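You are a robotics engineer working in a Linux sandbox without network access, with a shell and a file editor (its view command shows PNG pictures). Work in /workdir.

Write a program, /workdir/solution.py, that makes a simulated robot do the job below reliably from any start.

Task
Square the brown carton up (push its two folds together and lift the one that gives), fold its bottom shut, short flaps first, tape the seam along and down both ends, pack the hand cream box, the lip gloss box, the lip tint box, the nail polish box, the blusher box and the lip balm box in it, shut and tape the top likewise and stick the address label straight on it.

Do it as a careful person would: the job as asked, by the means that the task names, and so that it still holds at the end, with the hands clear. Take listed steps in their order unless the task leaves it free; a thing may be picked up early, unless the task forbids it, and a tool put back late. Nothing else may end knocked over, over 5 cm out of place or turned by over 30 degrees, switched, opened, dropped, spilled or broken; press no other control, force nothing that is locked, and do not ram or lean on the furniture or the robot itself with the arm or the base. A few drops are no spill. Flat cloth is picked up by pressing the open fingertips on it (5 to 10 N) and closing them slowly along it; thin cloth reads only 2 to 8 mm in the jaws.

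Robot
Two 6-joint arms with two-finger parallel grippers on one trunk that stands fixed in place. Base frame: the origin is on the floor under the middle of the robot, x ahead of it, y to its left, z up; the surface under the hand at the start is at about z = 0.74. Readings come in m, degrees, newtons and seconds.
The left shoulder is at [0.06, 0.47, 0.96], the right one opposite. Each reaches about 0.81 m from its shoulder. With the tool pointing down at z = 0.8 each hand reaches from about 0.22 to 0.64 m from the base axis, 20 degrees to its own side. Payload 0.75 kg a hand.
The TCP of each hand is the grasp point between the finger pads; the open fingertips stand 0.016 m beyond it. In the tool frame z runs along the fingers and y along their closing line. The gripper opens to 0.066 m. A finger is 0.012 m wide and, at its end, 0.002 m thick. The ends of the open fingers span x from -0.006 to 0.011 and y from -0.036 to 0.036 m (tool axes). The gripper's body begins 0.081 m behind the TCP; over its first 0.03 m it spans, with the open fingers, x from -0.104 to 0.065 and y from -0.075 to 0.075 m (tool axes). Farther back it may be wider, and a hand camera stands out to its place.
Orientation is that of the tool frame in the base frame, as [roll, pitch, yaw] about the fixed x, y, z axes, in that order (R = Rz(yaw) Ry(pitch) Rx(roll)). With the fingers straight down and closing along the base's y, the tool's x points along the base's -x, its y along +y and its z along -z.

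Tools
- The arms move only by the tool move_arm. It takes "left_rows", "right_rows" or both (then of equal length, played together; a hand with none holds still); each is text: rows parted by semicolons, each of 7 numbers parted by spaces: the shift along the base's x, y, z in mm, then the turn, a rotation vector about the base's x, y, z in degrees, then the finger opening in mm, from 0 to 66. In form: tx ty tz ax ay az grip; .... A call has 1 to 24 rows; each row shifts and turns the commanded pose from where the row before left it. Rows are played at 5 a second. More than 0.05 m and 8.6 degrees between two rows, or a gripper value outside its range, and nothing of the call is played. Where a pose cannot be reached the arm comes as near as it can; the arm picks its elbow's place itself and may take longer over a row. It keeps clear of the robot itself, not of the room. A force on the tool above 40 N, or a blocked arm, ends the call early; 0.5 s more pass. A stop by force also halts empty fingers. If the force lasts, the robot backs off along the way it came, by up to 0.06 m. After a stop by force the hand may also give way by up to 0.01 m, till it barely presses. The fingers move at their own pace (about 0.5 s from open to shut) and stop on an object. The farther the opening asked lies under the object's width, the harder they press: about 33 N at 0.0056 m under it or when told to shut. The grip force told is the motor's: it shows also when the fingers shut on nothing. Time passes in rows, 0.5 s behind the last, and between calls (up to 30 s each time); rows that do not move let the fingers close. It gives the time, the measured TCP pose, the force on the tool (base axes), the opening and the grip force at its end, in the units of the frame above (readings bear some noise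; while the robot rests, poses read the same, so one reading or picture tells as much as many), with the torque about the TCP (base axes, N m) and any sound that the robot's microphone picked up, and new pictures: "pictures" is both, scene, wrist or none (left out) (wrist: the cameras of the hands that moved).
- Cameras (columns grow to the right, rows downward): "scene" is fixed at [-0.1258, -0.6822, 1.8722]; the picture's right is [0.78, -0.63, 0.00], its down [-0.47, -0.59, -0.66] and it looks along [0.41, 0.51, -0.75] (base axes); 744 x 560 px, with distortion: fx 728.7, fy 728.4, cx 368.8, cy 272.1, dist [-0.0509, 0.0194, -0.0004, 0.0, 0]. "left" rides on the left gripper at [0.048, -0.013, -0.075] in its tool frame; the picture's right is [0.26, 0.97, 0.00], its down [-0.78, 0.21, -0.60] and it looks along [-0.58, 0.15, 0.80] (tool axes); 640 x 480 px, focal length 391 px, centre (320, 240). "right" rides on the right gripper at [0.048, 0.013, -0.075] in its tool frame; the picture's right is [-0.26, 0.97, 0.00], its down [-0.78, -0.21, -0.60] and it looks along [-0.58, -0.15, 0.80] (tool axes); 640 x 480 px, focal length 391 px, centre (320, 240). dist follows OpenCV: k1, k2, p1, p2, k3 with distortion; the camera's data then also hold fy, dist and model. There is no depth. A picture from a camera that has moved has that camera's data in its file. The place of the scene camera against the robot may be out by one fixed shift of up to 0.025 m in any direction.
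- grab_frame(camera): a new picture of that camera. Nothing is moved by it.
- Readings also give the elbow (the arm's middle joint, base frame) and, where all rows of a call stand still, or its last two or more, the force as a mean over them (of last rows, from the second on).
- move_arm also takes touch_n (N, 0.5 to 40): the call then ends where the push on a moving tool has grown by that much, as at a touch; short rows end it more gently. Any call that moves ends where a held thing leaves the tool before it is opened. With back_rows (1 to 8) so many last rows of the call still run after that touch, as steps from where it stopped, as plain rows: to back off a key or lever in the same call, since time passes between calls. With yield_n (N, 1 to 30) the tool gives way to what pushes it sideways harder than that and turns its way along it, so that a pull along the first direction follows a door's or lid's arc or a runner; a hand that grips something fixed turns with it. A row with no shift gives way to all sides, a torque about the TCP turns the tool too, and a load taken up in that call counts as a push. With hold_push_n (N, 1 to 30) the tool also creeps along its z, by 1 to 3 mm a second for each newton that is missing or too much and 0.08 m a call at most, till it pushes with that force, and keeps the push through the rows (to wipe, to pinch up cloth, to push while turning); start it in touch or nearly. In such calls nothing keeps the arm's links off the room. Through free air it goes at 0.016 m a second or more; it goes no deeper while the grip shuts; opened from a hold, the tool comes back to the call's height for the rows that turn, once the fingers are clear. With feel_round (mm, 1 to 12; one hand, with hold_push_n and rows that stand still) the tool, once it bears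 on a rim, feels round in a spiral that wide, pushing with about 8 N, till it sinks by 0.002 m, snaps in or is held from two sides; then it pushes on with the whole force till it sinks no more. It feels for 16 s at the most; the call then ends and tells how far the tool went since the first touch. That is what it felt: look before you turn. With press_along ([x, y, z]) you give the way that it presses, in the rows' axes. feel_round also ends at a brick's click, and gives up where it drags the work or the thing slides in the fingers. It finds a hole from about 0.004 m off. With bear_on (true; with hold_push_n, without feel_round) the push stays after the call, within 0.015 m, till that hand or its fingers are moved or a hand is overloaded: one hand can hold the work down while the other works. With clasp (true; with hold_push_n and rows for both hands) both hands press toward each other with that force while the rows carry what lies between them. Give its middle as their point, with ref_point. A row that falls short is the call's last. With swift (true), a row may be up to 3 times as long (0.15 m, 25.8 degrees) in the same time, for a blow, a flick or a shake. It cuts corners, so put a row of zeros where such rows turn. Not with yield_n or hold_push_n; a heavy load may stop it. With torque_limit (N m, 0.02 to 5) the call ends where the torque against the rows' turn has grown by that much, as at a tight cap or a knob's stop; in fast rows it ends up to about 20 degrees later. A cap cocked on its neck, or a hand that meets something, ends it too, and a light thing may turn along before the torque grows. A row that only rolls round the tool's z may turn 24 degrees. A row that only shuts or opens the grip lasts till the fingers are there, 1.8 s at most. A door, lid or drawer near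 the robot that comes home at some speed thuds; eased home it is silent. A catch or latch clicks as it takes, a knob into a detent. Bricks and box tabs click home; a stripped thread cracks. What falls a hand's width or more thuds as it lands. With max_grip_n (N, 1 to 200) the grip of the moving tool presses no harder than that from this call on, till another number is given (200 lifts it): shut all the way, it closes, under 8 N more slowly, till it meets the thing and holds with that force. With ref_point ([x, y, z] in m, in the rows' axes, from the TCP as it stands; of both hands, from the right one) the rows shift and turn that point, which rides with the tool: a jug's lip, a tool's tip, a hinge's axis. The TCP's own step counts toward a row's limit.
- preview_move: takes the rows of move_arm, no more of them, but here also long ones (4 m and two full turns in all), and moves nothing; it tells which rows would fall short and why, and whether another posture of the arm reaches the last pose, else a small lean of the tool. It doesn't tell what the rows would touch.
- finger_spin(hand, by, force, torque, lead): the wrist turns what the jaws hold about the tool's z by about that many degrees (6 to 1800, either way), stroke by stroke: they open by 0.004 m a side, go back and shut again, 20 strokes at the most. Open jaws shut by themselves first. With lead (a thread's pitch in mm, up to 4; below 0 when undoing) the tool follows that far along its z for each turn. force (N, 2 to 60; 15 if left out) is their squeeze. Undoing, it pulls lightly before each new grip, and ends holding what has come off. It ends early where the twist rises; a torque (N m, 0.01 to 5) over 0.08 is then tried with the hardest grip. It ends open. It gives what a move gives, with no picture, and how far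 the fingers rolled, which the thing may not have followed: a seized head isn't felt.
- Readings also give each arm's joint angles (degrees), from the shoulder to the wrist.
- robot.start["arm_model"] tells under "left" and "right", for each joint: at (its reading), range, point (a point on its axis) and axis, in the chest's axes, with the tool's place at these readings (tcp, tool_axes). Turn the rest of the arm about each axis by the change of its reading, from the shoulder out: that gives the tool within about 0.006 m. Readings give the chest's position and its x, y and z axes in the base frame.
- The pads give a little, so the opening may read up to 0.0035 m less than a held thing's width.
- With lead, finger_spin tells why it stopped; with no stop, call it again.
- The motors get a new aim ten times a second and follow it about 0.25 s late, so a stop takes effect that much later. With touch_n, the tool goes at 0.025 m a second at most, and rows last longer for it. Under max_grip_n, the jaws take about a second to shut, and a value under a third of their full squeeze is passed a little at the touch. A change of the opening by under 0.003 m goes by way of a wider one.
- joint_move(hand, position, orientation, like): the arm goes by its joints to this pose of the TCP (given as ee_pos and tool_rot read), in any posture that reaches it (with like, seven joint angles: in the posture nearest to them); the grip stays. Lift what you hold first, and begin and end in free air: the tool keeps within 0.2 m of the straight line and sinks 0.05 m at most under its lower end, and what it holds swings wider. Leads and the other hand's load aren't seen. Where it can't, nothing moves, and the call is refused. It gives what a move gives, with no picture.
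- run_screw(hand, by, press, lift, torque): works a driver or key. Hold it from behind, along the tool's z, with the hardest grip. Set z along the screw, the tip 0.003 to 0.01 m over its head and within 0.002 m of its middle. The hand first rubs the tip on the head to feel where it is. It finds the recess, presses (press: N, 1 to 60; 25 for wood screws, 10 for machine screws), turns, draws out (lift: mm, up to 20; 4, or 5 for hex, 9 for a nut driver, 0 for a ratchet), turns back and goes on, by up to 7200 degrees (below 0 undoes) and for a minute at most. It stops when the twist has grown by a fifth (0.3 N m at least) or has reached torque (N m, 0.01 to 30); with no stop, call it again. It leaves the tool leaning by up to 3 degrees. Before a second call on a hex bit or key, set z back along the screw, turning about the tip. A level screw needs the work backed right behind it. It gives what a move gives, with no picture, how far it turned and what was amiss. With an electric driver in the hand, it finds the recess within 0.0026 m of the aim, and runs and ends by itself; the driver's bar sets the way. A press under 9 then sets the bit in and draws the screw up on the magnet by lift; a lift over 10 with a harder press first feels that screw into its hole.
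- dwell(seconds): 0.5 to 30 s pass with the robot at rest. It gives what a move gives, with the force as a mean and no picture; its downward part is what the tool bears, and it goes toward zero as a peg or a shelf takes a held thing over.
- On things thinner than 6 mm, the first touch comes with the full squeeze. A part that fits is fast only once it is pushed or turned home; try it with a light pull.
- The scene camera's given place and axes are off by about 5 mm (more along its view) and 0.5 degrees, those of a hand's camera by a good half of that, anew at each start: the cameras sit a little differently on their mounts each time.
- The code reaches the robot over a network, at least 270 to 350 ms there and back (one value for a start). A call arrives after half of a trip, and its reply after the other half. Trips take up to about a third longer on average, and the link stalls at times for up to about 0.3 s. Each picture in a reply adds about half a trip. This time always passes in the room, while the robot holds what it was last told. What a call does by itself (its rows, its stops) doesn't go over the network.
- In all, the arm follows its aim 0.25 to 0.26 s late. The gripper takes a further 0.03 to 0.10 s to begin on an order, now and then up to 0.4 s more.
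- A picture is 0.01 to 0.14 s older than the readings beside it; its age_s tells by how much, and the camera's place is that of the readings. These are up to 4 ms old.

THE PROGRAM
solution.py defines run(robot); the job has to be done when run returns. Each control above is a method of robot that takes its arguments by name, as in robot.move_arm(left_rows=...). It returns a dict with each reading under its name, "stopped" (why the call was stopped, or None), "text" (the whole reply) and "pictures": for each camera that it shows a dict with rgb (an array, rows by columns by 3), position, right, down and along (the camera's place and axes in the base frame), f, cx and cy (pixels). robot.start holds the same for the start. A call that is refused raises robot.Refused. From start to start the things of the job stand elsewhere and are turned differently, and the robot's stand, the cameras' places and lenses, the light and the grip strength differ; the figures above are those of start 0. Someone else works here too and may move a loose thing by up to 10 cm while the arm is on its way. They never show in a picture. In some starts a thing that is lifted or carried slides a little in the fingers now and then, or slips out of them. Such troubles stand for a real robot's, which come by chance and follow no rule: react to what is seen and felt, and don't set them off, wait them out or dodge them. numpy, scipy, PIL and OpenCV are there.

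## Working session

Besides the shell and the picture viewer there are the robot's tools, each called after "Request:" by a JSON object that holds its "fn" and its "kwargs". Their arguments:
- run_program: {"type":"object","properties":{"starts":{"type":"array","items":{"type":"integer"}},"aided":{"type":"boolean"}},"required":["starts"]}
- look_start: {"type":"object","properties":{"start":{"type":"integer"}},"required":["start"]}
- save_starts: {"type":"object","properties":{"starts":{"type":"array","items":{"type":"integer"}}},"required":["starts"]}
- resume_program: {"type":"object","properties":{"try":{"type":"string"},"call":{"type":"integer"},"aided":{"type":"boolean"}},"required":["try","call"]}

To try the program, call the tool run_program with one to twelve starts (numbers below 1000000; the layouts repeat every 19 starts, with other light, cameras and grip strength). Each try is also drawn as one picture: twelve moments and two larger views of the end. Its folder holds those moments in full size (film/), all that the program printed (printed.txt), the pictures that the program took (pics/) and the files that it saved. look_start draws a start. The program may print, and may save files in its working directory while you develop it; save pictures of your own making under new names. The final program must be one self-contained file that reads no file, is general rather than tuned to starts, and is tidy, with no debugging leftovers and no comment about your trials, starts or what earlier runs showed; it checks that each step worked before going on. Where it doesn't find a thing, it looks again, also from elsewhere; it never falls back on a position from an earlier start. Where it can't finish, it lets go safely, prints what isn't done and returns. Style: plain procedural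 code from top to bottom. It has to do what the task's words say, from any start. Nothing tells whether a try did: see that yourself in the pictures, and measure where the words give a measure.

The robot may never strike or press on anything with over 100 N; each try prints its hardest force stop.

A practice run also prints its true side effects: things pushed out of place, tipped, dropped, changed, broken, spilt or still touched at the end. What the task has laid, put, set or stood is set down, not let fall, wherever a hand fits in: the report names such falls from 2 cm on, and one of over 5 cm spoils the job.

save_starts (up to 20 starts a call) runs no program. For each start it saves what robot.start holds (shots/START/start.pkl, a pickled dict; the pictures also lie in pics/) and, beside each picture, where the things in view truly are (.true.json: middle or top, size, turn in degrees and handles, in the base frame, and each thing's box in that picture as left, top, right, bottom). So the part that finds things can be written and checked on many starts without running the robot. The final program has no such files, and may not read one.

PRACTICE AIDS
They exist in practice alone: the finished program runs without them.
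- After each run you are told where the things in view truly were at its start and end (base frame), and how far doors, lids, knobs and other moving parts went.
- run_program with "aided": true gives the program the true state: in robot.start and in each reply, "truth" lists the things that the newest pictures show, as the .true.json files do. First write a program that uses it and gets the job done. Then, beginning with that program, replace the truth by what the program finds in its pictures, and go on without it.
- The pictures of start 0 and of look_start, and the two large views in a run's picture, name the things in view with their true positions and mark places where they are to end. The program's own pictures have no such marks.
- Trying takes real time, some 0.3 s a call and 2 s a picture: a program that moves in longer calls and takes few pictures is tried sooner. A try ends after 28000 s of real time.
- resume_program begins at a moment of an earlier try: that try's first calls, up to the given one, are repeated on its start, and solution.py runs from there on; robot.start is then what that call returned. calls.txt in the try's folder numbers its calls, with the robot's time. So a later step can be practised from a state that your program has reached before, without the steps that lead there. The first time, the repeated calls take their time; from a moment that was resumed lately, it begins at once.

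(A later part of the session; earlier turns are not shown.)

View /tmp/m.png

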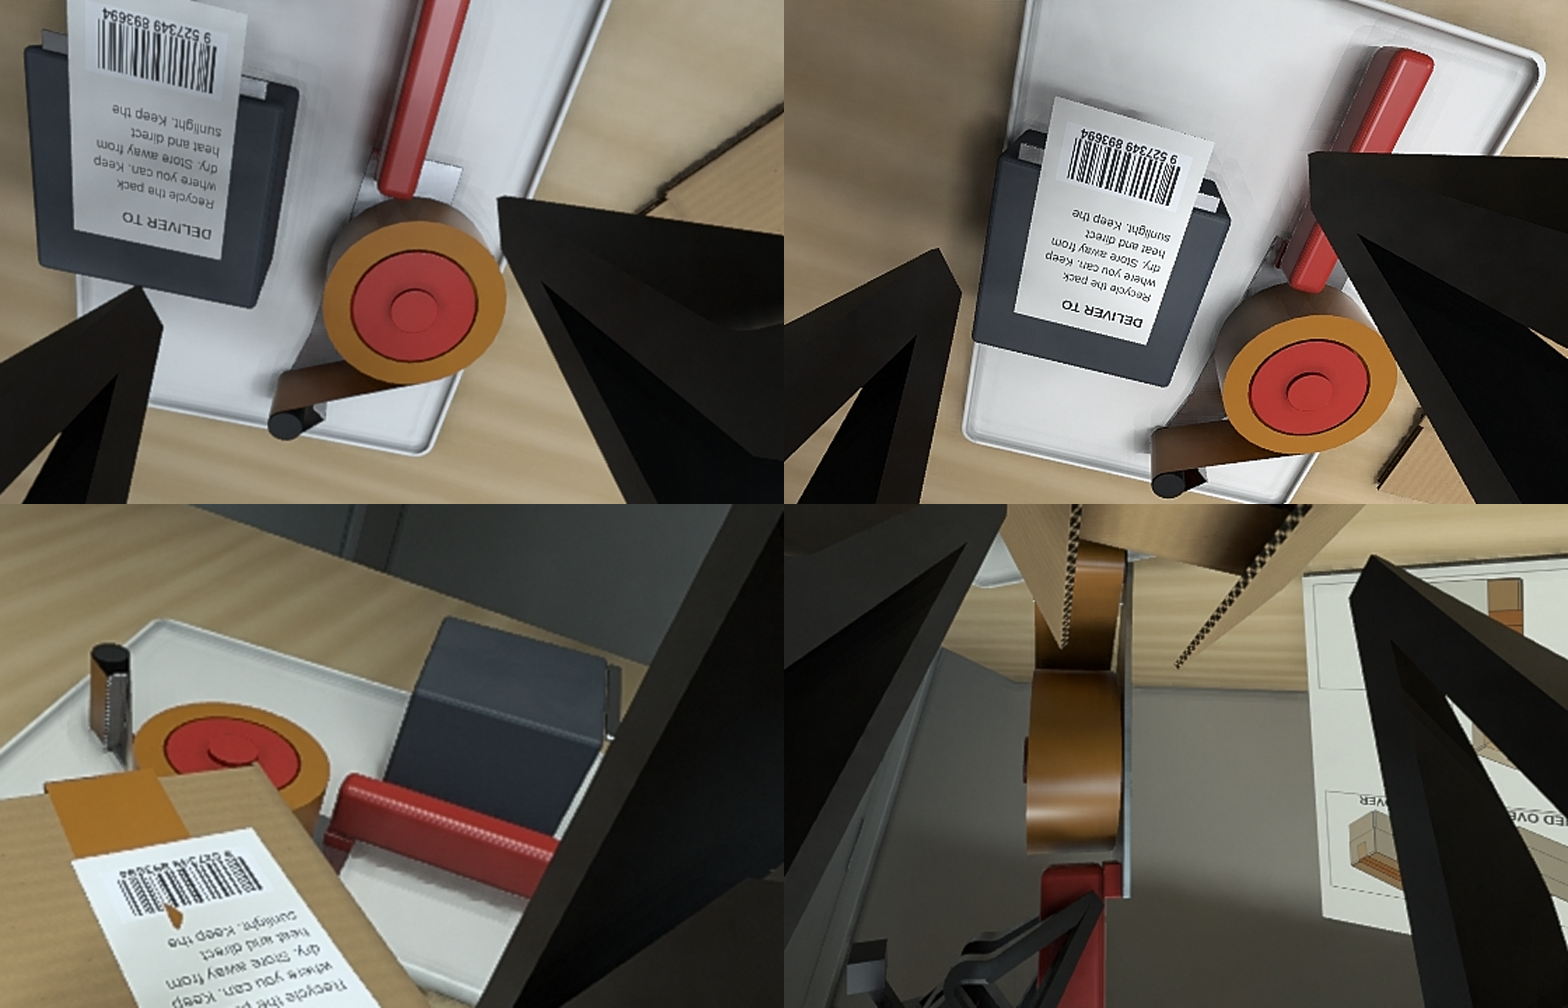

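```bash
cd /workdir/dev; ls; wc -l [a-m]_*.py y_dev.py
```

```text
a_base.py
all_things.json
b_vision.py
c_plan.py
cal1.pkl
cal1.py
cal2.py
crop.py
d_edges.py
e1.py
e2.py
e3.py
e_survey.py
f_see.py
fit1.py
fit1b.py
fit1c.py
fit2.py
g_handle.py
h_square.py
i_tape.py
j_pack.py
k_label.py
kin0.py
l_things.py
last.sh
lay.py
lib0.py
lib1.py
mk.sh
mock.py
mont.py
o.sh
off.py
old_a_base.txt
old_h_square.txt
ov1.py
ov2.py
ov3.py
p.sh
t1.py
t2.py
things11.json
tips.py
tq.py
vis.py
vt.py
wide.json
x1.py
x10.py
x11.py
x12.py
x13.py
x14.py
x15.py
x16.py
x17.py
x18.py
x19.py
x2.py
x20.py
x21.py
x22.py
x23.py
x24.py
x25.py
x26.py
x27.py
x28.py
x29.py
x3.py
x30.py
x31.py
x32.py
x33.py
x34.py
x35.py
x36.py
x37.py
x38.py
x4.py
x5.py
x6.py
x7.py
x8.py
x9.py
y_dev.py
z1.py
z2.py
z3.py
z4.py
z5.py
z6.py
z7.py
z8.py
z9.py
z_g1.py
z_g2.py
z_k.py
z_sag.py
z_t1.py
z_t2.py
  325 a_base.py
  327 b_vision.py
  201 c_plan.py
   85 d_edges.py
   64 e_survey.py
   51 f_see.py
  227 g_handle.py
  191 h_square.py
  190 i_tape.py
   52 j_pack.py
   66 k_label.py
   76 l_things.py
  174 y_dev.py
 2029 total
```

```bash
cd /workdir/dev; cat a_base.py b_vision.py
```

```text
import cv2
import numpy as np
from scipy.ndimage import map_coordinates
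from scipy.optimize import minimize
from scipy.spatial.transform import Rotation

TABLE = 0.74
HANDS = ("left", "right")
SIDE = {"left": 1.0, "right": -1.0}
EX, EY, EZ = np.eye(3)
rad, deg, norm = np.radians, np.degrees, np.linalg.norm

# What the program knows at the moment: last reply, commands, calibration, things.
S = {}


class Unfinished(Exception):
    """A step did not work out and cannot be made good."""


# ---------------------------------------------------------------- geometry

def vec(*v):
    return np.array(v, float)


def unit(v):
    return np.asarray(v, float) / norm(v)


def wrap(a):
    return (a + np.pi) % (2 * np.pi) - np.pi


def turn(v):
    return Rotation.from_rotvec(v).as_matrix()


def turn_of(R):
    return Rotation.from_matrix(R).as_rotvec()


def rot_y(a):
    c, s = np.cos(a), np.sin(a)
    return np.array([[c, 0, s], [0, 1, 0], [-s, 0, c]])


def rot_z(a):
    c, s = np.cos(a), np.sin(a)
    return np.array([[c, -s, 0], [s, c, 0], [0, 0, 1]])


def heading(a):
    return vec(np.cos(a), np.sin(a), 0)


def bearing(v):
    return np.arctan2(v[1], v[0])


def tool(z, x=None, y=None):
    """Tool axes with the fingers along z and either x or y as near as may be to the one given."""
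    z = unit(z)
    x = unit(np.cross(y, z)) if x is None else unit(x - z * np.dot(x, z))
    return np.column_stack([x, np.cross(z, x), z])


# ---------------------------------------------------------------- arm model

SHOULDER = {h: vec(0.06, 0.47 * SIDE[h], 0.96) for h in HANDS}
JOINT_SIGN = {"left": vec(-1, 1, 1, -1, 1, -1), "right": np.ones(6)}
LIMITS = rad([[-120, 120], [-80, 64], [30, 165], [-164, 164], [10, 116], [-164, 164]])
UPPER_ARM, FOREARM, HAND = vec(0.0595, 0, 0.3), 0.3, 0.1997
SAG = rad([0, 1.0, 1.15, 4.2, 3.2, 0])
FRICTION = rad([0.12, 0.53, 0.35, 0.17, 0.2, 0.18])
STIFFNESS = vec(65, 400, 340, 70, 130, 10)
TIP = 0.016


def chain(hand, q):
    """TCP, tool axes, and a point on and the direction of each joint's axis."""
    base = rot_z(q[0])
    upper = base @ rot_y(q[1])
    fore = upper @ rot_y(q[2])
    rolled = fore @ rot_z(q[3])
    R = rolled @ rot_y(q[4]) @ rot_z(q[5])
    elbow = SHOULDER[hand] + upper @ UPPER_ARM
    wrist = elbow + FOREARM * fore[:, 2]
    points = np.array([SHOULDER[hand], SHOULDER[hand], elbow, wrist, wrist, wrist])
    axes = np.array([EZ, base[:, 1], base[:, 1], fore[:, 2], rolled[:, 1], R[:, 2]])
    return wrist + HAND * R[:, 2], R, points, axes


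def fk(hand, q):
    return chain(hand, q)[:2]


def solve(hand, p, R, branch=1):
    """Joint angles that put the tool at p, R, whatever their limits, or None beyond the reach."""
    w = p - HAND * R[:, 2] - SHOULDER[hand]
    upper = norm(UPPER_ARM)
    c = (w @ w - upper ** 2 - FOREARM ** 2) / (2 * upper * FOREARM)
    if abs(c) > 1:
        return None
    bend, crook = np.arccos(c), np.arctan2(UPPER_ARM[0], UPPER_ARM[2])
    lift = np.arctan2(norm(w[:2]), w[2]) - crook
    lift -= np.arctan2(FOREARM * np.sin(bend), upper + FOREARM * c)
    M = (rot_z(bearing(w)) @ rot_y(lift + bend + crook)).T @ R
    return vec(bearing(w), lift, bend + crook, np.arctan2(branch * M[1, 2], branch * M[0, 2]),
               branch * np.arccos(np.clip(M[2, 2], -1, 1)), np.arctan2(branch * M[2, 1], -branch * M[2, 0]))


def room_in_joints(q):
    """How far the joints are from their limits, the stretched elbow and the straight wrist."""
    return -1.0 if q is None else min((q - LIMITS[:, 0]).min(), (LIMITS[:, 1] - q).min())


def ik(hand, p, R, slack=0.0):
    q = solve(hand, p, R)
    return q if room_in_joints(q) > -slack else None


def sag(hand, q):
    """How far each joint hangs beyond its command under the arm's own weight."""
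    p, R, points, axes = chain(hand, q)
    masses = ((points[2], 1.0, 2), (points[3], 1.0, 3), (p - 0.1 * R[:, 2], 0.8, 6))
    load = np.zeros(6)
    for at, mass, joints in masses:
        load[:joints] -= mass * np.cross(axes, at - points)[:joints, 2]
    return SAG * load


def give(hand, q, force):
    """How far each joint gives way when the fingertips push with a force."""
    p, R, points, axes = chain(hand, q)
    return np.cross(axes, p + TIP * R[:, 2] - points) @ force / STIFFNESS


def read_pose(hand, reply):
    R = Rotation.from_euler("xyz", reply[hand + "_tool_rot"], degrees=True).as_matrix()
    return np.array(reply[hand + "_ee_pos"], float), R


def read_joints(hand, reply):
    q = rad(np.delete(reply[hand + "_joint angles"], 2)) * JOINT_SIGN[hand]
    finer = solve(hand, *read_pose(hand, reply), 1 if q[4] > 0 else -1)
    return finer if finer is not None and np.abs(finer - q).max() < 0.01 else q


def joints(hand):
    return read_joints(hand, S["reply"]) + S["offset"][hand]


def where(hand):
    """The tool's true pose, by the last reading and the calibration."""
    return fk(hand, joints(hand))


def aim(hand):
    """The pose the tool was last sent to."""
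    return fk(hand, S["q"][hand])


def width(hand):
    return S["reply"][hand + "_width"]


# ---------------------------------------------------------------- motion

def call(name, **arguments):
    """Call a control. Readings that its reply lacks are kept from the one before."""
    S["reply"] = {**S["reply"], "pictures": {}, "heard": "", **getattr(S["robot"], name)(**arguments)}
    S["heard"] += " %s" % S["reply"]["heard"] if S["reply"]["heard"] else ""
    return S["reply"]


def command_pose(hand, q):
    """The command that brings the joints to q in spite of offset, sag and friction."""
    drag = np.clip(S["drag"][hand] + (q - S["q"][hand]) / rad(0.25), -1, 1)
    S["drag"][hand], S["q"][hand] = drag, q
    extra = FRICTION * drag + give(hand, q, S["push"][hand]) - sag(hand, q)
    return fk(hand, q - S["offset"][hand] + extra)


def row_text(hand, q, grip):
    (p0, R0), (p1, R1) = S["command"][hand], command_pose(hand, q)
    shift, swing = p1 - p0, turn_of(R1 @ R0.T)
    shift *= min(1, 0.0495 / max(norm(shift), 1e-9))
    swing *= min(1, rad(8.5) / max(norm(swing), 1e-9))
    S["command"][hand], S["grip"][hand] = (p0 + shift, turn(swing) @ R0), grip
    return " ".join("%.3f" % v for v in (*shift * 1000, *deg(swing), grip * 1000))


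def take_stop(hands):
    """After a stop the robot's command is near the measured pose."""
    for h in hands:
        S["command"][h], S["q"][h], S["drag"][h] = read_pose(h, S["reply"]), joints(h), np.zeros(6)
    S["unsure"] = set(HANDS)


def trim(hand):
    """In free air, what the tool is off its aim tells where the robot's command truly stands."""
    share = 1.0 if hand in S["unsure"] else 0.5
    S["unsure"].discard(hand)
    (p0, R0), (p1, R1), (p, R) = aim(hand), where(hand), S["command"][hand]
    S["command"][hand] = p + share * (p1 - p0), turn(share * turn_of(R1 @ R0.T)) @ R


def play(tracks, pictures=None, **options):
    """Play a list of (joints, opening) for each hand. False if the robot stopped on the way."""
    count = max(len(t) for t in tracks.values())
    for start in range(0, count, 24):
        span = range(start, min(start + 24, count))
        rows = {h + "_rows": ";".join(row_text(h, *t[min(k, len(t) - 1)]) for k in span)
                for h, t in tracks.items()}
        if pictures and span[-1] == count - 1:
            rows["pictures"] = pictures
        reply = call("move_arm", **rows, **options)
        if reply["stopped"] or "out of reach" in reply["text"]:
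            take_stop(tracks)
            return False
    return True


def between(a, b, t):
    return a[0] + (b[0] - a[0]) * t, turn(turn_of(b[1] @ a[1].T) * t) @ a[1]


def rows_needed(a, b, speed):
    angle = deg(norm(turn_of(b[1] @ a[1].T)))
    return int(np.ceil(max(norm(b[0] - a[0]) / (speed * 0.2), angle / min(7.0, speed * 60), 1)))


def track_through(hand, poses, slack=0.0):
    """Joint angles along the poses, or None if they do not follow each other within the limits."""
    track = []
    for p, R in poses:
        q = ik(hand, p, R, slack)
        if q is None or (track and np.abs(q - track[-1]).max() > 1.0):
            return None
        track.append(q)
    return track


def move(paths, speed=0.1, grip=None, rest=0, **options):
    """Move the hands in step, in straight lines through their lists of poses."""
    last = {h: aim(h) for h in paths}
    poses = {h: [] for h in paths}
    for k in range(max(len(p) for p in paths.values())):
        goal = {h: p[min(k, len(p) - 1)] for h, p in paths.items()}
        count = max(rows_needed(last[h], goal[h], speed) for h in paths)
        for h in paths:
            poses[h] += [between(last[h], goal[h], (i + 1) / count) for i in range(count)]
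        last = goal
    tracks = {}
    for h in paths:
        track = track_through(h, [aim(h)] + poses[h] + poses[h][-1:] * rest, rad(5))
        if track is None:
            raise Unfinished("the %s hand cannot reach %s" % (h, np.round(last[h][0], 2)))
        opening = (grip or {}).get(h, S["grip"][h])
        tracks[h] = [(q, opening) for q in track[1:]]
    return play(tracks, **options)


def go(hand, p, R=None, speed=0.1, grip=None, **options):
    goal = (np.asarray(p, float), aim(hand)[1] if R is None else R)
    return move({hand: [goal]}, speed, None if grip is None else {hand: grip}, **options)


def set_grip(hand, opening, rest=2, **options):
    return play({hand: [(S["q"][hand], opening)] * (1 + rest)}, **options)


def joint_line(hand, q0, q1, step=0.04):
    count = max(1, int(np.abs(q1 - q0).max() / rad(14)))
    for _ in range(60):
        track = [q0 + (q1 - q0) * k / count for k in range(count + 1)]
        poses = [fk(hand, q) for q in track]
        if all(norm(b[0] - a[0]) < step and norm(turn_of(b[1] @ a[1].T)) < rad(7.3)
               for a, b in zip(poses, poses[1:])):
            break
        count += 1 + count // 10
    return track[1:]


def joint_track(hand, stations):
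    track = [S["q"][hand]]
    for q in stations:
        track += joint_line(hand, track[-1], q)
    return track[1:]


def swing(goals, grip=None, rest=0, **options):
    """Move the hands by their joints, in straight lines through their lists of postures."""
    tracks = {h: joint_track(h, stations) + stations[-1:] * rest for h, stations in goals.items()}
    return play({h: [(q, (grip or {}).get(h, S["grip"][h])) for q in t] for h, t in tracks.items()}, **options)


def jump(hand, q):
    """Let the robot find its own way to a posture; this also makes its command known."""
    before = {key: S[key][hand] for key in ("q", "drag")}
    p, R = command_pose(hand, q)
    try:
        call("joint_move", hand=hand, position=p.tolist(),
             orientation=Rotation.from_matrix(R).as_euler("xyz", degrees=True).tolist(),
             like=np.insert(deg(q * JOINT_SIGN[hand]), 2, 0).tolist())
    except S["robot"].Refused:
        S["q"][hand], S["drag"][hand] = before["q"], before["drag"]
        return False
    S["command"][hand] = p, R
    S["unsure"].discard(hand)
    if S["reply"]["stopped"]:
        take_stop([hand])
    return not S["reply"]["stopped"]


def begin(robot):
    S.clear()
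    S.update(robot=robot, reply=robot.start, heard="", command={}, q={}, drag={},
             grip={h: 0.066 for h in HANDS}, offset={h: np.zeros(6) for h in HANDS},
             push={h: np.zeros(3) for h in HANDS},
             things={}, fingers={}, held={h: np.zeros((0, 4)) for h in HANDS},
             mount={c: np.zeros(6) for c in HANDS + ("scene",)})
    take_stop(HANDS)


# ---------------------------------------------------------------- cameras

CAMERA_AT = {h: vec(0.0483, -0.0128 * SIDE[h], -0.075) for h in HANDS}
CAMERA_AXES = {h: tool(vec(-0.577, 0.153 * SIDE[h], 0.802), x=vec(0.256 * SIDE[h], 0.967, 0)) for h in HANDS}
FINGER_CORNERS = np.array([[0.008, -0.0337, TIP], [0.008, 0.0337, TIP]])


def shot_of(name, reply):
    """A picture with what is needed to tell later where its camera truly was."""
    picture = reply["pictures"][name]
    u, _, v = np.linalg.svd(np.column_stack([picture[k] for k in ("right", "down", "along")]))
    rgb = np.asarray(picture["rgb"])
    logs = np.log(cv2.GaussianBlur(rgb.astype(np.float32), (0, 0), 0.9) + 2)
    shot = {"name": name, "rgb": rgb, "at": np.array(picture["position"], float), "axes": u @ v,
            "f": vec(picture["f"], picture.get("fy", picture["f"])), "centre": vec(picture["cx"], picture["cy"]),
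            "dist": np.array(picture.get("dist", np.zeros(5)), float), "light": logs.mean(2),
            "red": logs[..., 0] - 1.3 * logs[..., 1] + 0.3 * logs[..., 2], "warm": logs[..., 0] - logs[..., 2],
            "q": {h: read_joints(h, reply) for h in HANDS}, "width": {h: reply[h + "_width"] for h in HANDS}}
    shot["camera"] = camera(shot)
    return shot


def snap(name):
    last = S["reply"]
    return shot_of(name, last if name in (last.get("pictures") or {}) else call("grab_frame", camera=name))


def camera(shot, offset=None, mount=None):
    """The true place and axes of a picture's camera, with its lens."""
    name = shot["name"]
    mount = S["mount"][name] if mount is None else mount
    if name == "scene":
        at, axes = shot["at"] + mount[:3], turn(mount[3:]) @ shot["axes"]
    else:
        p0, R0 = fk(name, shot["q"][name])
        p1, R1 = fk(name, shot["q"][name] + (S["offset"][name] if offset is None else offset))
        at = p1 + R1 @ (R0.T @ (shot["at"] - p0) + mount[:3])
        axes = R1 @ turn(mount[3:]) @ R0.T @ shot["axes"]
    return {"at": at, "axes": axes, "f": shot["f"], "centre": shot["centre"], "dist": shot["dist"]}


def project(cam, points):
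    d = (np.asarray(points) - cam["at"]) @ cam["axes"]
    xy = d[..., :2] / np.maximum(d[..., 2:], 1e-3)
    r2 = np.minimum((xy ** 2).sum(-1, keepdims=True), 1.5)
    return cam["centre"] + cam["f"] * xy * (1 + cam["dist"][0] * r2 + cam["dist"][1] * r2 ** 2)


def on_level(cam, pixels, z):
    """Where the rays through these pixels meet the level plane at height z."""
    xy = (np.asarray(pixels, float) - cam["centre"]) / cam["f"]
    xy = xy / (1 + cam["dist"][0] * (xy ** 2).sum(-1, keepdims=True))
    rays = np.concatenate([xy, np.ones_like(xy[..., :1])], -1) @ cam["axes"].T
    return cam["at"] + rays * (z - cam["at"][2]) / rays[..., 2:]


def sample(image, pixels, outside=np.nan):
    return map_coordinates(image, [pixels[..., 1], pixels[..., 0]], order=1, cval=outside, output=np.float32)


def view_pose(hand, eye, target, roll=0.0):
    """Tool pose that has the camera at eye and the target in the clear part of its picture."""
    along = unit(target - eye)
    outward = heading(bearing(eye - SHOULDER[hand]) + roll)
    R = tool(along, y=outward + 0.5 * EZ) @ turn(-0.13 * EX) @ CAMERA_AXES[hand].T
    return eye - R @ CAMERA_AT[hand], R


def dark_mask(shot):
    """Pixels that show the robot, the floor or other large dark and colourless things."""
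    if "dark" not in shot:
        level = np.percentile(shot["light"], 85)
        dark = (shot["light"] < level - 1.5) | ((shot["light"] < level - 0.75) & (shot["warm"] < 0.33))
        size = 5 if shot["name"] == "scene" else 11
        dark = cv2.morphologyEx(dark.astype(np.uint8), cv2.MORPH_OPEN, np.ones((size, size)))
        shot["dark"] = cv2.dilate(dark, np.ones((5, 5))).astype(np.float32)
    return shot["dark"]


def least_squares(residuals, x, sigma, x0=None, steps=4):
    """Gauss-Newton with a Cauchy loss on the residuals and a normal prior around x0."""
    x0 = x.copy() if x0 is None else x0
    free = np.nonzero(sigma > 0)[0]
    for _ in range(steps):
        r = residuals(x)
        J = np.column_stack([(residuals(x + np.eye(len(x))[k] * 1e-5) - r) / 1e-5 for k in free])
        w = 1 / (1 + r ** 2)
        H = J.T @ (J * w[:, None]) + np.diag(sigma[free] ** -2.0)
        x = x.copy()
        x[free] -= np.linalg.solve(H, J.T @ (w * r) + (x - x0)[free] / sigma[free] ** 2)
    return x


# ---------------------------------------------------------------- the carton as twelve boards

LONG, SHORT, DEEP, FLAP, BOARD = 0.2, 0.14, 0.096, 0.072, 0.003
FLAT = rad(2.4)


def boards(p, R, shear, flaps):
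    """Centres, axes and half sizes of the four walls, the bottom flaps and the top flaps.

    p is the middle of the inner face of the front wall. In R, x runs along that wall to the
    fold that gives, y from bottom to top and z into the carton. Each four go front, right,
    back, left; a flap's angle is 0 in line with its wall and 90 degrees when shut."""
    up = vec(np.cos(shear), 0, np.sin(shear))
    corner = [-LONG / 2 * EX, LONG / 2 * EX, LONG / 2 * EX + SHORT * up, -LONG / 2 * EX + SHORT * up]
    centres, axes, halves = np.zeros((12, 3)), np.zeros((12, 3, 3)), np.zeros((12, 3))
    for k, along in enumerate((EX, up, -EX, -up)):
        inward = vec(-along[2], 0, along[0])
        length, hinge = ((LONG, DEEP / 2), (SHORT, DEEP / 2 - 0.0035))[k % 2]
        centres[k] = corner[k] + along * length / 2 - inward * BOARD / 2
        axes[k], halves[k] = (along, EY, inward), (length / 2, DEEP / 2, BOARD / 2)
        for n, end in ((k + 4, -EY), (k + 8, EY)):
            c, s = np.cos(flaps[n - 4]), np.sin(flaps[n - 4])
            out = end * c + inward * s
            centres[n] = centres[k] + end * hinge + out * FLAP / 2
            axes[n], halves[n] = (along, out, inward * c - end * s), (length / 2 - BOARD, FLAP / 2, BOARD / 2)
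    return p + centres @ R.T, axes @ R.T, halves


def flat_carton(x, y, yaw):
    return boards(vec(x, y, TABLE + BOARD), rot_z(yaw), FLAT, np.zeros(8))


def first_hit(boxes, eye, points):
    """How far along the way from eye to each point (1 is the point) a box is first met."""
    centres, axes, halves = boxes
    start = np.einsum("bij,bj->bi", axes, eye - centres)[:, None]
    way = (points - eye) @ axes.transpose(0, 2, 1) + 1e-12
    a, b = (-halves[:, None] - start) / way, (halves[:, None] - start) / way
    enter, leave = np.minimum(a, b).max(2), np.maximum(a, b).min(2)
    return np.where((enter < leave) & (leave > 0), enter, np.inf).min(0)


def edge_samples(halves, spacing):
    """Points on the edges of boxes, in each box's own axes: box, point, direction."""
    rows = []
    for k, half in enumerate(halves):
        for i in range(3):
            count = int(2 * half[i] / spacing)
            for a in (-1, 1):
                for b in (-1, 1):
                    for t in (np.arange(count) + 0.5) / max(count, 1) * 2 - 1:
                        rows.append([k, *np.roll([t, a, b], i) * half, i])
    rows = np.array(rows)
    return rows[:, 0].astype(int), rows[:, 1:4], rows[:, 4].astype(int)


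def on_boxes(boxes, index, local):
    return boxes[0][index] + np.einsum("ni,nij->nj", local, boxes[1][index])


def outline(boxes, cam, spacing=0.009):
    """Edge points that lie on the boxes' outline in a picture, with the outward normals there."""
    index, local, axis = edge_samples(boxes[2], spacing)
    points = on_boxes(boxes, index, local)
    out = np.cross(points - cam["at"], boxes[1][index, axis])
    out /= norm(out, axis=1)[:, None] + 1e-12
    free = [np.isinf(first_hit(boxes, cam["at"], points + out * d)) for d in (2e-4, -2e-4)]
    out[free[1]] *= -1
    keep = (free[0] ^ free[1]) & np.isinf(first_hit(boxes, cam["at"], points + out * 0.004))
    keep &= (points - cam["at"]) @ cam["axes"][:, 2] > 0.03
    return index[keep], local[keep], points[keep], boxes[1][index, axis][keep], out[keep]


def profiles(images, cam, points, along, out, reach):
    """Pixels of edge points, unit normals there, and each image sampled along those normals."""
    pixels = project(cam, points)
    t = project(cam, points + along * 1e-4) - pixels
    t /= norm(t, axis=1)[:, None] + 1e-12
    n = t[:, ::-1] * (1, -1)
    n *= np.where(((project(cam, points + out * 1e-4) - pixels) * n).sum(1) < 0, -1, 1)[:, None]
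    steps = np.arange(-reach - 3, reach + 4)
    grid = (pixels[:, None, None] + n[:, None, None] * steps[None, :, None, None]
            + t[:, None, None] * np.array([-3, -1, 1, 3])[None, None, :, None])
    return pixels, n, [sample(image, grid).mean(2) for image in images]


def peaks(score):
    """Sub-pixel place (from the middle) and height of the highest value in each row."""
    score = np.nan_to_num(score)
    rows, k = np.arange(len(score)), np.clip(score.argmax(1), 1, score.shape[1] - 2)
    a, b, c = score[rows, k - 1], score[rows, k], score[rows, k + 1]
    return k + np.clip((a - c) / np.minimum(2 * (a - 2 * b + c), -1e-9), -0.5, 0.5) - score.shape[1] // 2, b


def fall(values):
    """How much the values drop across each place of their rows, three places in from the ends."""
    return (values[:, 1:-5] + values[:, 2:-4] - values[:, 4:-2] - values[:, 5:-1]) / 2


def flat_matches(shot, cam, boxes, reach):
    """Points of the flat carton's outline and slits, and the lines in the picture they lie on."""
    index, local, points, along, out = outline(boxes, cam)
    own = np.nanmedian(sample(shot["red"], project(cam, on_boxes(boxes, index, local * 0.5))))
    red = np.clip(shot["red"], own - 0.05, own + 0.015)
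    pixels, n, (red, dark) = profiles((red, dark_mask(shot)), cam, points, along, out, reach)
    shift, height = peaks(fall(red) * (dark[:, :-6] + dark[:, 6:] == 0))
    good = height > 0.009
    slit_index = np.repeat([6, 10], 10)
    slit_local = np.tile(np.linspace([0.1, -0.028, 0], [0.1, 0.028, 0], 10), (2, 1))
    axes = boxes[1][slit_index]
    slit_pixels, m, (light,) = profiles((shot["light"],), cam, on_boxes(boxes, slit_index, slit_local),
                                        axes[:, 1], axes[:, 0], reach + 2)
    slit_shift, depth = peaks(np.minimum(light[:, :-10], light[:, 10:]) - light[:, 5:-5])
    deep = depth > 0.12
    normals = np.vstack([n[good], m[deep]])
    found = np.vstack([(pixels + n * shift[:, None])[good], (slit_pixels + m * slit_shift[:, None])[deep]])
    return (np.concatenate([index[good], slit_index[deep]]), np.vstack([local[good], slit_local[deep]]),
            normals, (found * normals).sum(1))


def misfit(cam, boxes, match):
    index, local, normals, offsets = match
    return (project(cam, on_boxes(boxes, index, local)) * normals).sum(1) - offsets


# ---------------------------------------------------------------- finding the flat carton, calibrating

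def table_map(shot, cam, z, cell=0.004):
    """Grid of points over the table, and their pixels in a picture."""
    x, y = np.meshgrid(np.arange(0.08, 0.84, cell), np.arange(-0.5, 0.56, cell), indexing="ij")
    points = np.stack([x, y, np.full_like(x, z)], -1)
    pixels = project(cam, points)
    pixels[(points - cam["at"]) @ cam["axes"][:, 2] < 0.03] = -9
    return points, pixels


def search_flat(shot, cam, near=None, reach=0.06):
    """Best place (x, y, yaw) of the flat carton in one picture, and how well it fits."""
    points, pixels = table_map(shot, cam, TABLE + 0.009)
    red, warm, light = (sample(shot[k], pixels) for k in ("red", "warm", "light"))
    seen = sample(dark_mask(shot), pixels, 1.0) == 0
    brown = seen & (np.nan_to_num(warm) > 0.6 * np.nanmedian(warm[seen]))
    level = np.median(red[brown])
    red = np.where(seen, np.clip(red, level - 0.06, level + 0.06), np.nan)
    steps = [np.nan_to_num(np.clip(np.roll(red, -1, k) - np.roll(red, 1, k), -0.03, 0.03)) / 0.03 for k in (0, 1)]
    inner = cv2.erode(brown.astype(np.uint8), np.ones((3, 3))) > 0
    groove = cv2.morphologyEx(np.nan_to_num(light), cv2.MORPH_BLACKHAT, np.ones((5, 5))) * inner
    layers = [cv2.GaussianBlur(v.astype(np.float32), (0, 0), 1.2)
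              for v in (*steps, np.clip(groove / 0.3, 0, 1), seen & ~brown)]
    u, v = np.meshgrid(*[np.arange(-56, 57) * 0.004] * 2, indexing="ij")
    best = (-np.inf, None)
    for yaw in rad(np.arange(0, 360, 3)) if near is None else near[2] + rad(np.arange(-150 * reach, 151 * reach, 1.5)):
        a, b = u * np.cos(yaw) + v * np.sin(yaw), v * np.cos(yaw) - u * np.sin(yaw)
        inside = np.clip(np.minimum(0.168 - abs(a), 0.119 - abs(b)) / 0.004 + 0.5, 0, 1)
        slit = np.clip(1 - abs(a + 0.03) / 0.004, 0, 1) * (abs(b) > 0.048) * (abs(b) < 0.116)
        kernels = (*np.gradient(inside), 2 * slit, -0.1 * inside)
        score = sum(cv2.filter2D(m, -1, k.astype(np.float32), borderType=cv2.BORDER_CONSTANT)
                    for m, k in zip(layers, kernels))
        if near is not None:
            score -= 999 * (norm(points - vec(*near[:2], TABLE) - 0.07 * heading(near[2]), axis=-1) > reach)
        k = np.unravel_index(score.argmax(), score.shape)
        if score[k] > best[0]:
            best = (score[k], vec(*(points[k] - 0.07 * heading(yaw))[:2], wrap(yaw)))
    return best[1], best[0]


def match_flat_alone(shot, near):
    """Match the flat carton in one picture whose camera may be a few degrees off."""
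    cam = camera(shot)
    boxes = flat_carton(*search_flat(shot, cam, near)[0])
    x, middle = np.zeros(6), boxes[0].mean(0)

    def shifted(x):
        return dict(cam, at=middle + turn(x[3:]) @ (cam["at"] - middle) + x[:3], axes=turn(x[3:]) @ cam["axes"])

    for reach in (12, 8, 5, 3):
        match = flat_matches(shot, shifted(x), boxes, reach)
        x = least_squares(lambda x: misfit(shifted(x), boxes, match) / (reach / 4), x,
                          vec(0.006, 0.006, 0.006, 0.03, 0.03, 0.03), np.zeros(6), 2)
    return match


def finger_mask(shots):
    """The pixels that a hand's open fingers cover: they are dark in all its pictures."""
    light = np.max([s["light"] - np.percentile(s["light"], 85) for s in shots], 0)
    dark = cv2.morphologyEx((light < -1.0).astype(np.uint8), cv2.MORPH_OPEN, np.ones((5, 5)))
    return cv2.dilate(dark, np.ones((9, 9))).astype(np.float32)


def finger_corners(hand, shots):
    """Pixels of the two open fingertips' upper corners; the fingers are dark in all pictures."""
    light = np.max([s["light"] for s in shots], 0)
    cam, (p, R) = camera(shots[0]), fk(hand, shots[0]["q"][hand] + S["offset"][hand])
    corners = []
    for guess, side in zip(project(cam, p + FINGER_CORNERS @ R.T).astype(int), (1, -1)):
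        patch = np.exp(light[guess[1] - 40:guess[1] + 40, guess[0] - 40:guess[0] + 40])
        rows, columns = np.nonzero(patch < np.mean(np.percentile(patch, [5, 60])))
        k = np.argmax(columns * side * (1.0 if side == SIDE[hand] else 0.3) - rows)
        corners.append(guess - 40 + (columns[k], rows[k]))
    return np.array(corners, float)


def calibrate(shots, place):
    """Joint offsets, camera mounts and the flat carton's place, from several pictures of it."""
    matches = [match_flat_alone(s, place) for s in shots]
    own = {h: [s for s in shots if s["name"] == h] for h in HANDS}
    corners = {h: finger_corners(h, own[h]) for h in HANDS}
    arm = [*rad([1.3, 0.4, 0.4, 2.8, 1.5, 2.8]), *[0.003] * 3, *[0.005] * 3]
    sigma = vec(*arm, *arm, 1, 1, 1)
    x0 = vec(*np.zeros(24), *place)

    def parts(x):
        return {"left": (x[:6], x[6:12]), "right": (x[12:18], x[18:24])}

    def residuals(x, scale):
        boxes, part = flat_carton(*x[24:]), parts(x)
        r = [misfit(camera(s, *part[s["name"]]), boxes, m) / scale for s, m in zip(shots, matches)]
        for h in HANDS:
            p, R = fk(h, own[h][0]["q"][h] + part[h][0])
            seen = project(camera(own[h][0], *part[h]), p + FINGER_CORNERS @ R.T)
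            r.append(np.tile((seen - corners[h]).ravel() / (2 * scale), 12))
        return np.concatenate(r)

    x = x0
    for scale in (20, 8, 3):
        x = least_squares(lambda x: residuals(x, scale), x, sigma, x0, 2)
    for reach in (5, 3):
        matches = [flat_matches(s, camera(s, *parts(x)[s["name"]]), flat_carton(*x[24:]), reach) for s in shots]
        x = least_squares(lambda x: residuals(x, 1.5), x, sigma, x0, 2)
    fits = [np.sum(abs(misfit(camera(s, *parts(x)[s["name"]]), flat_carton(*x[24:]), m)) < 1.5)
            for s, m in zip(shots, matches)]
    return parts(x), x[24:], fits
```

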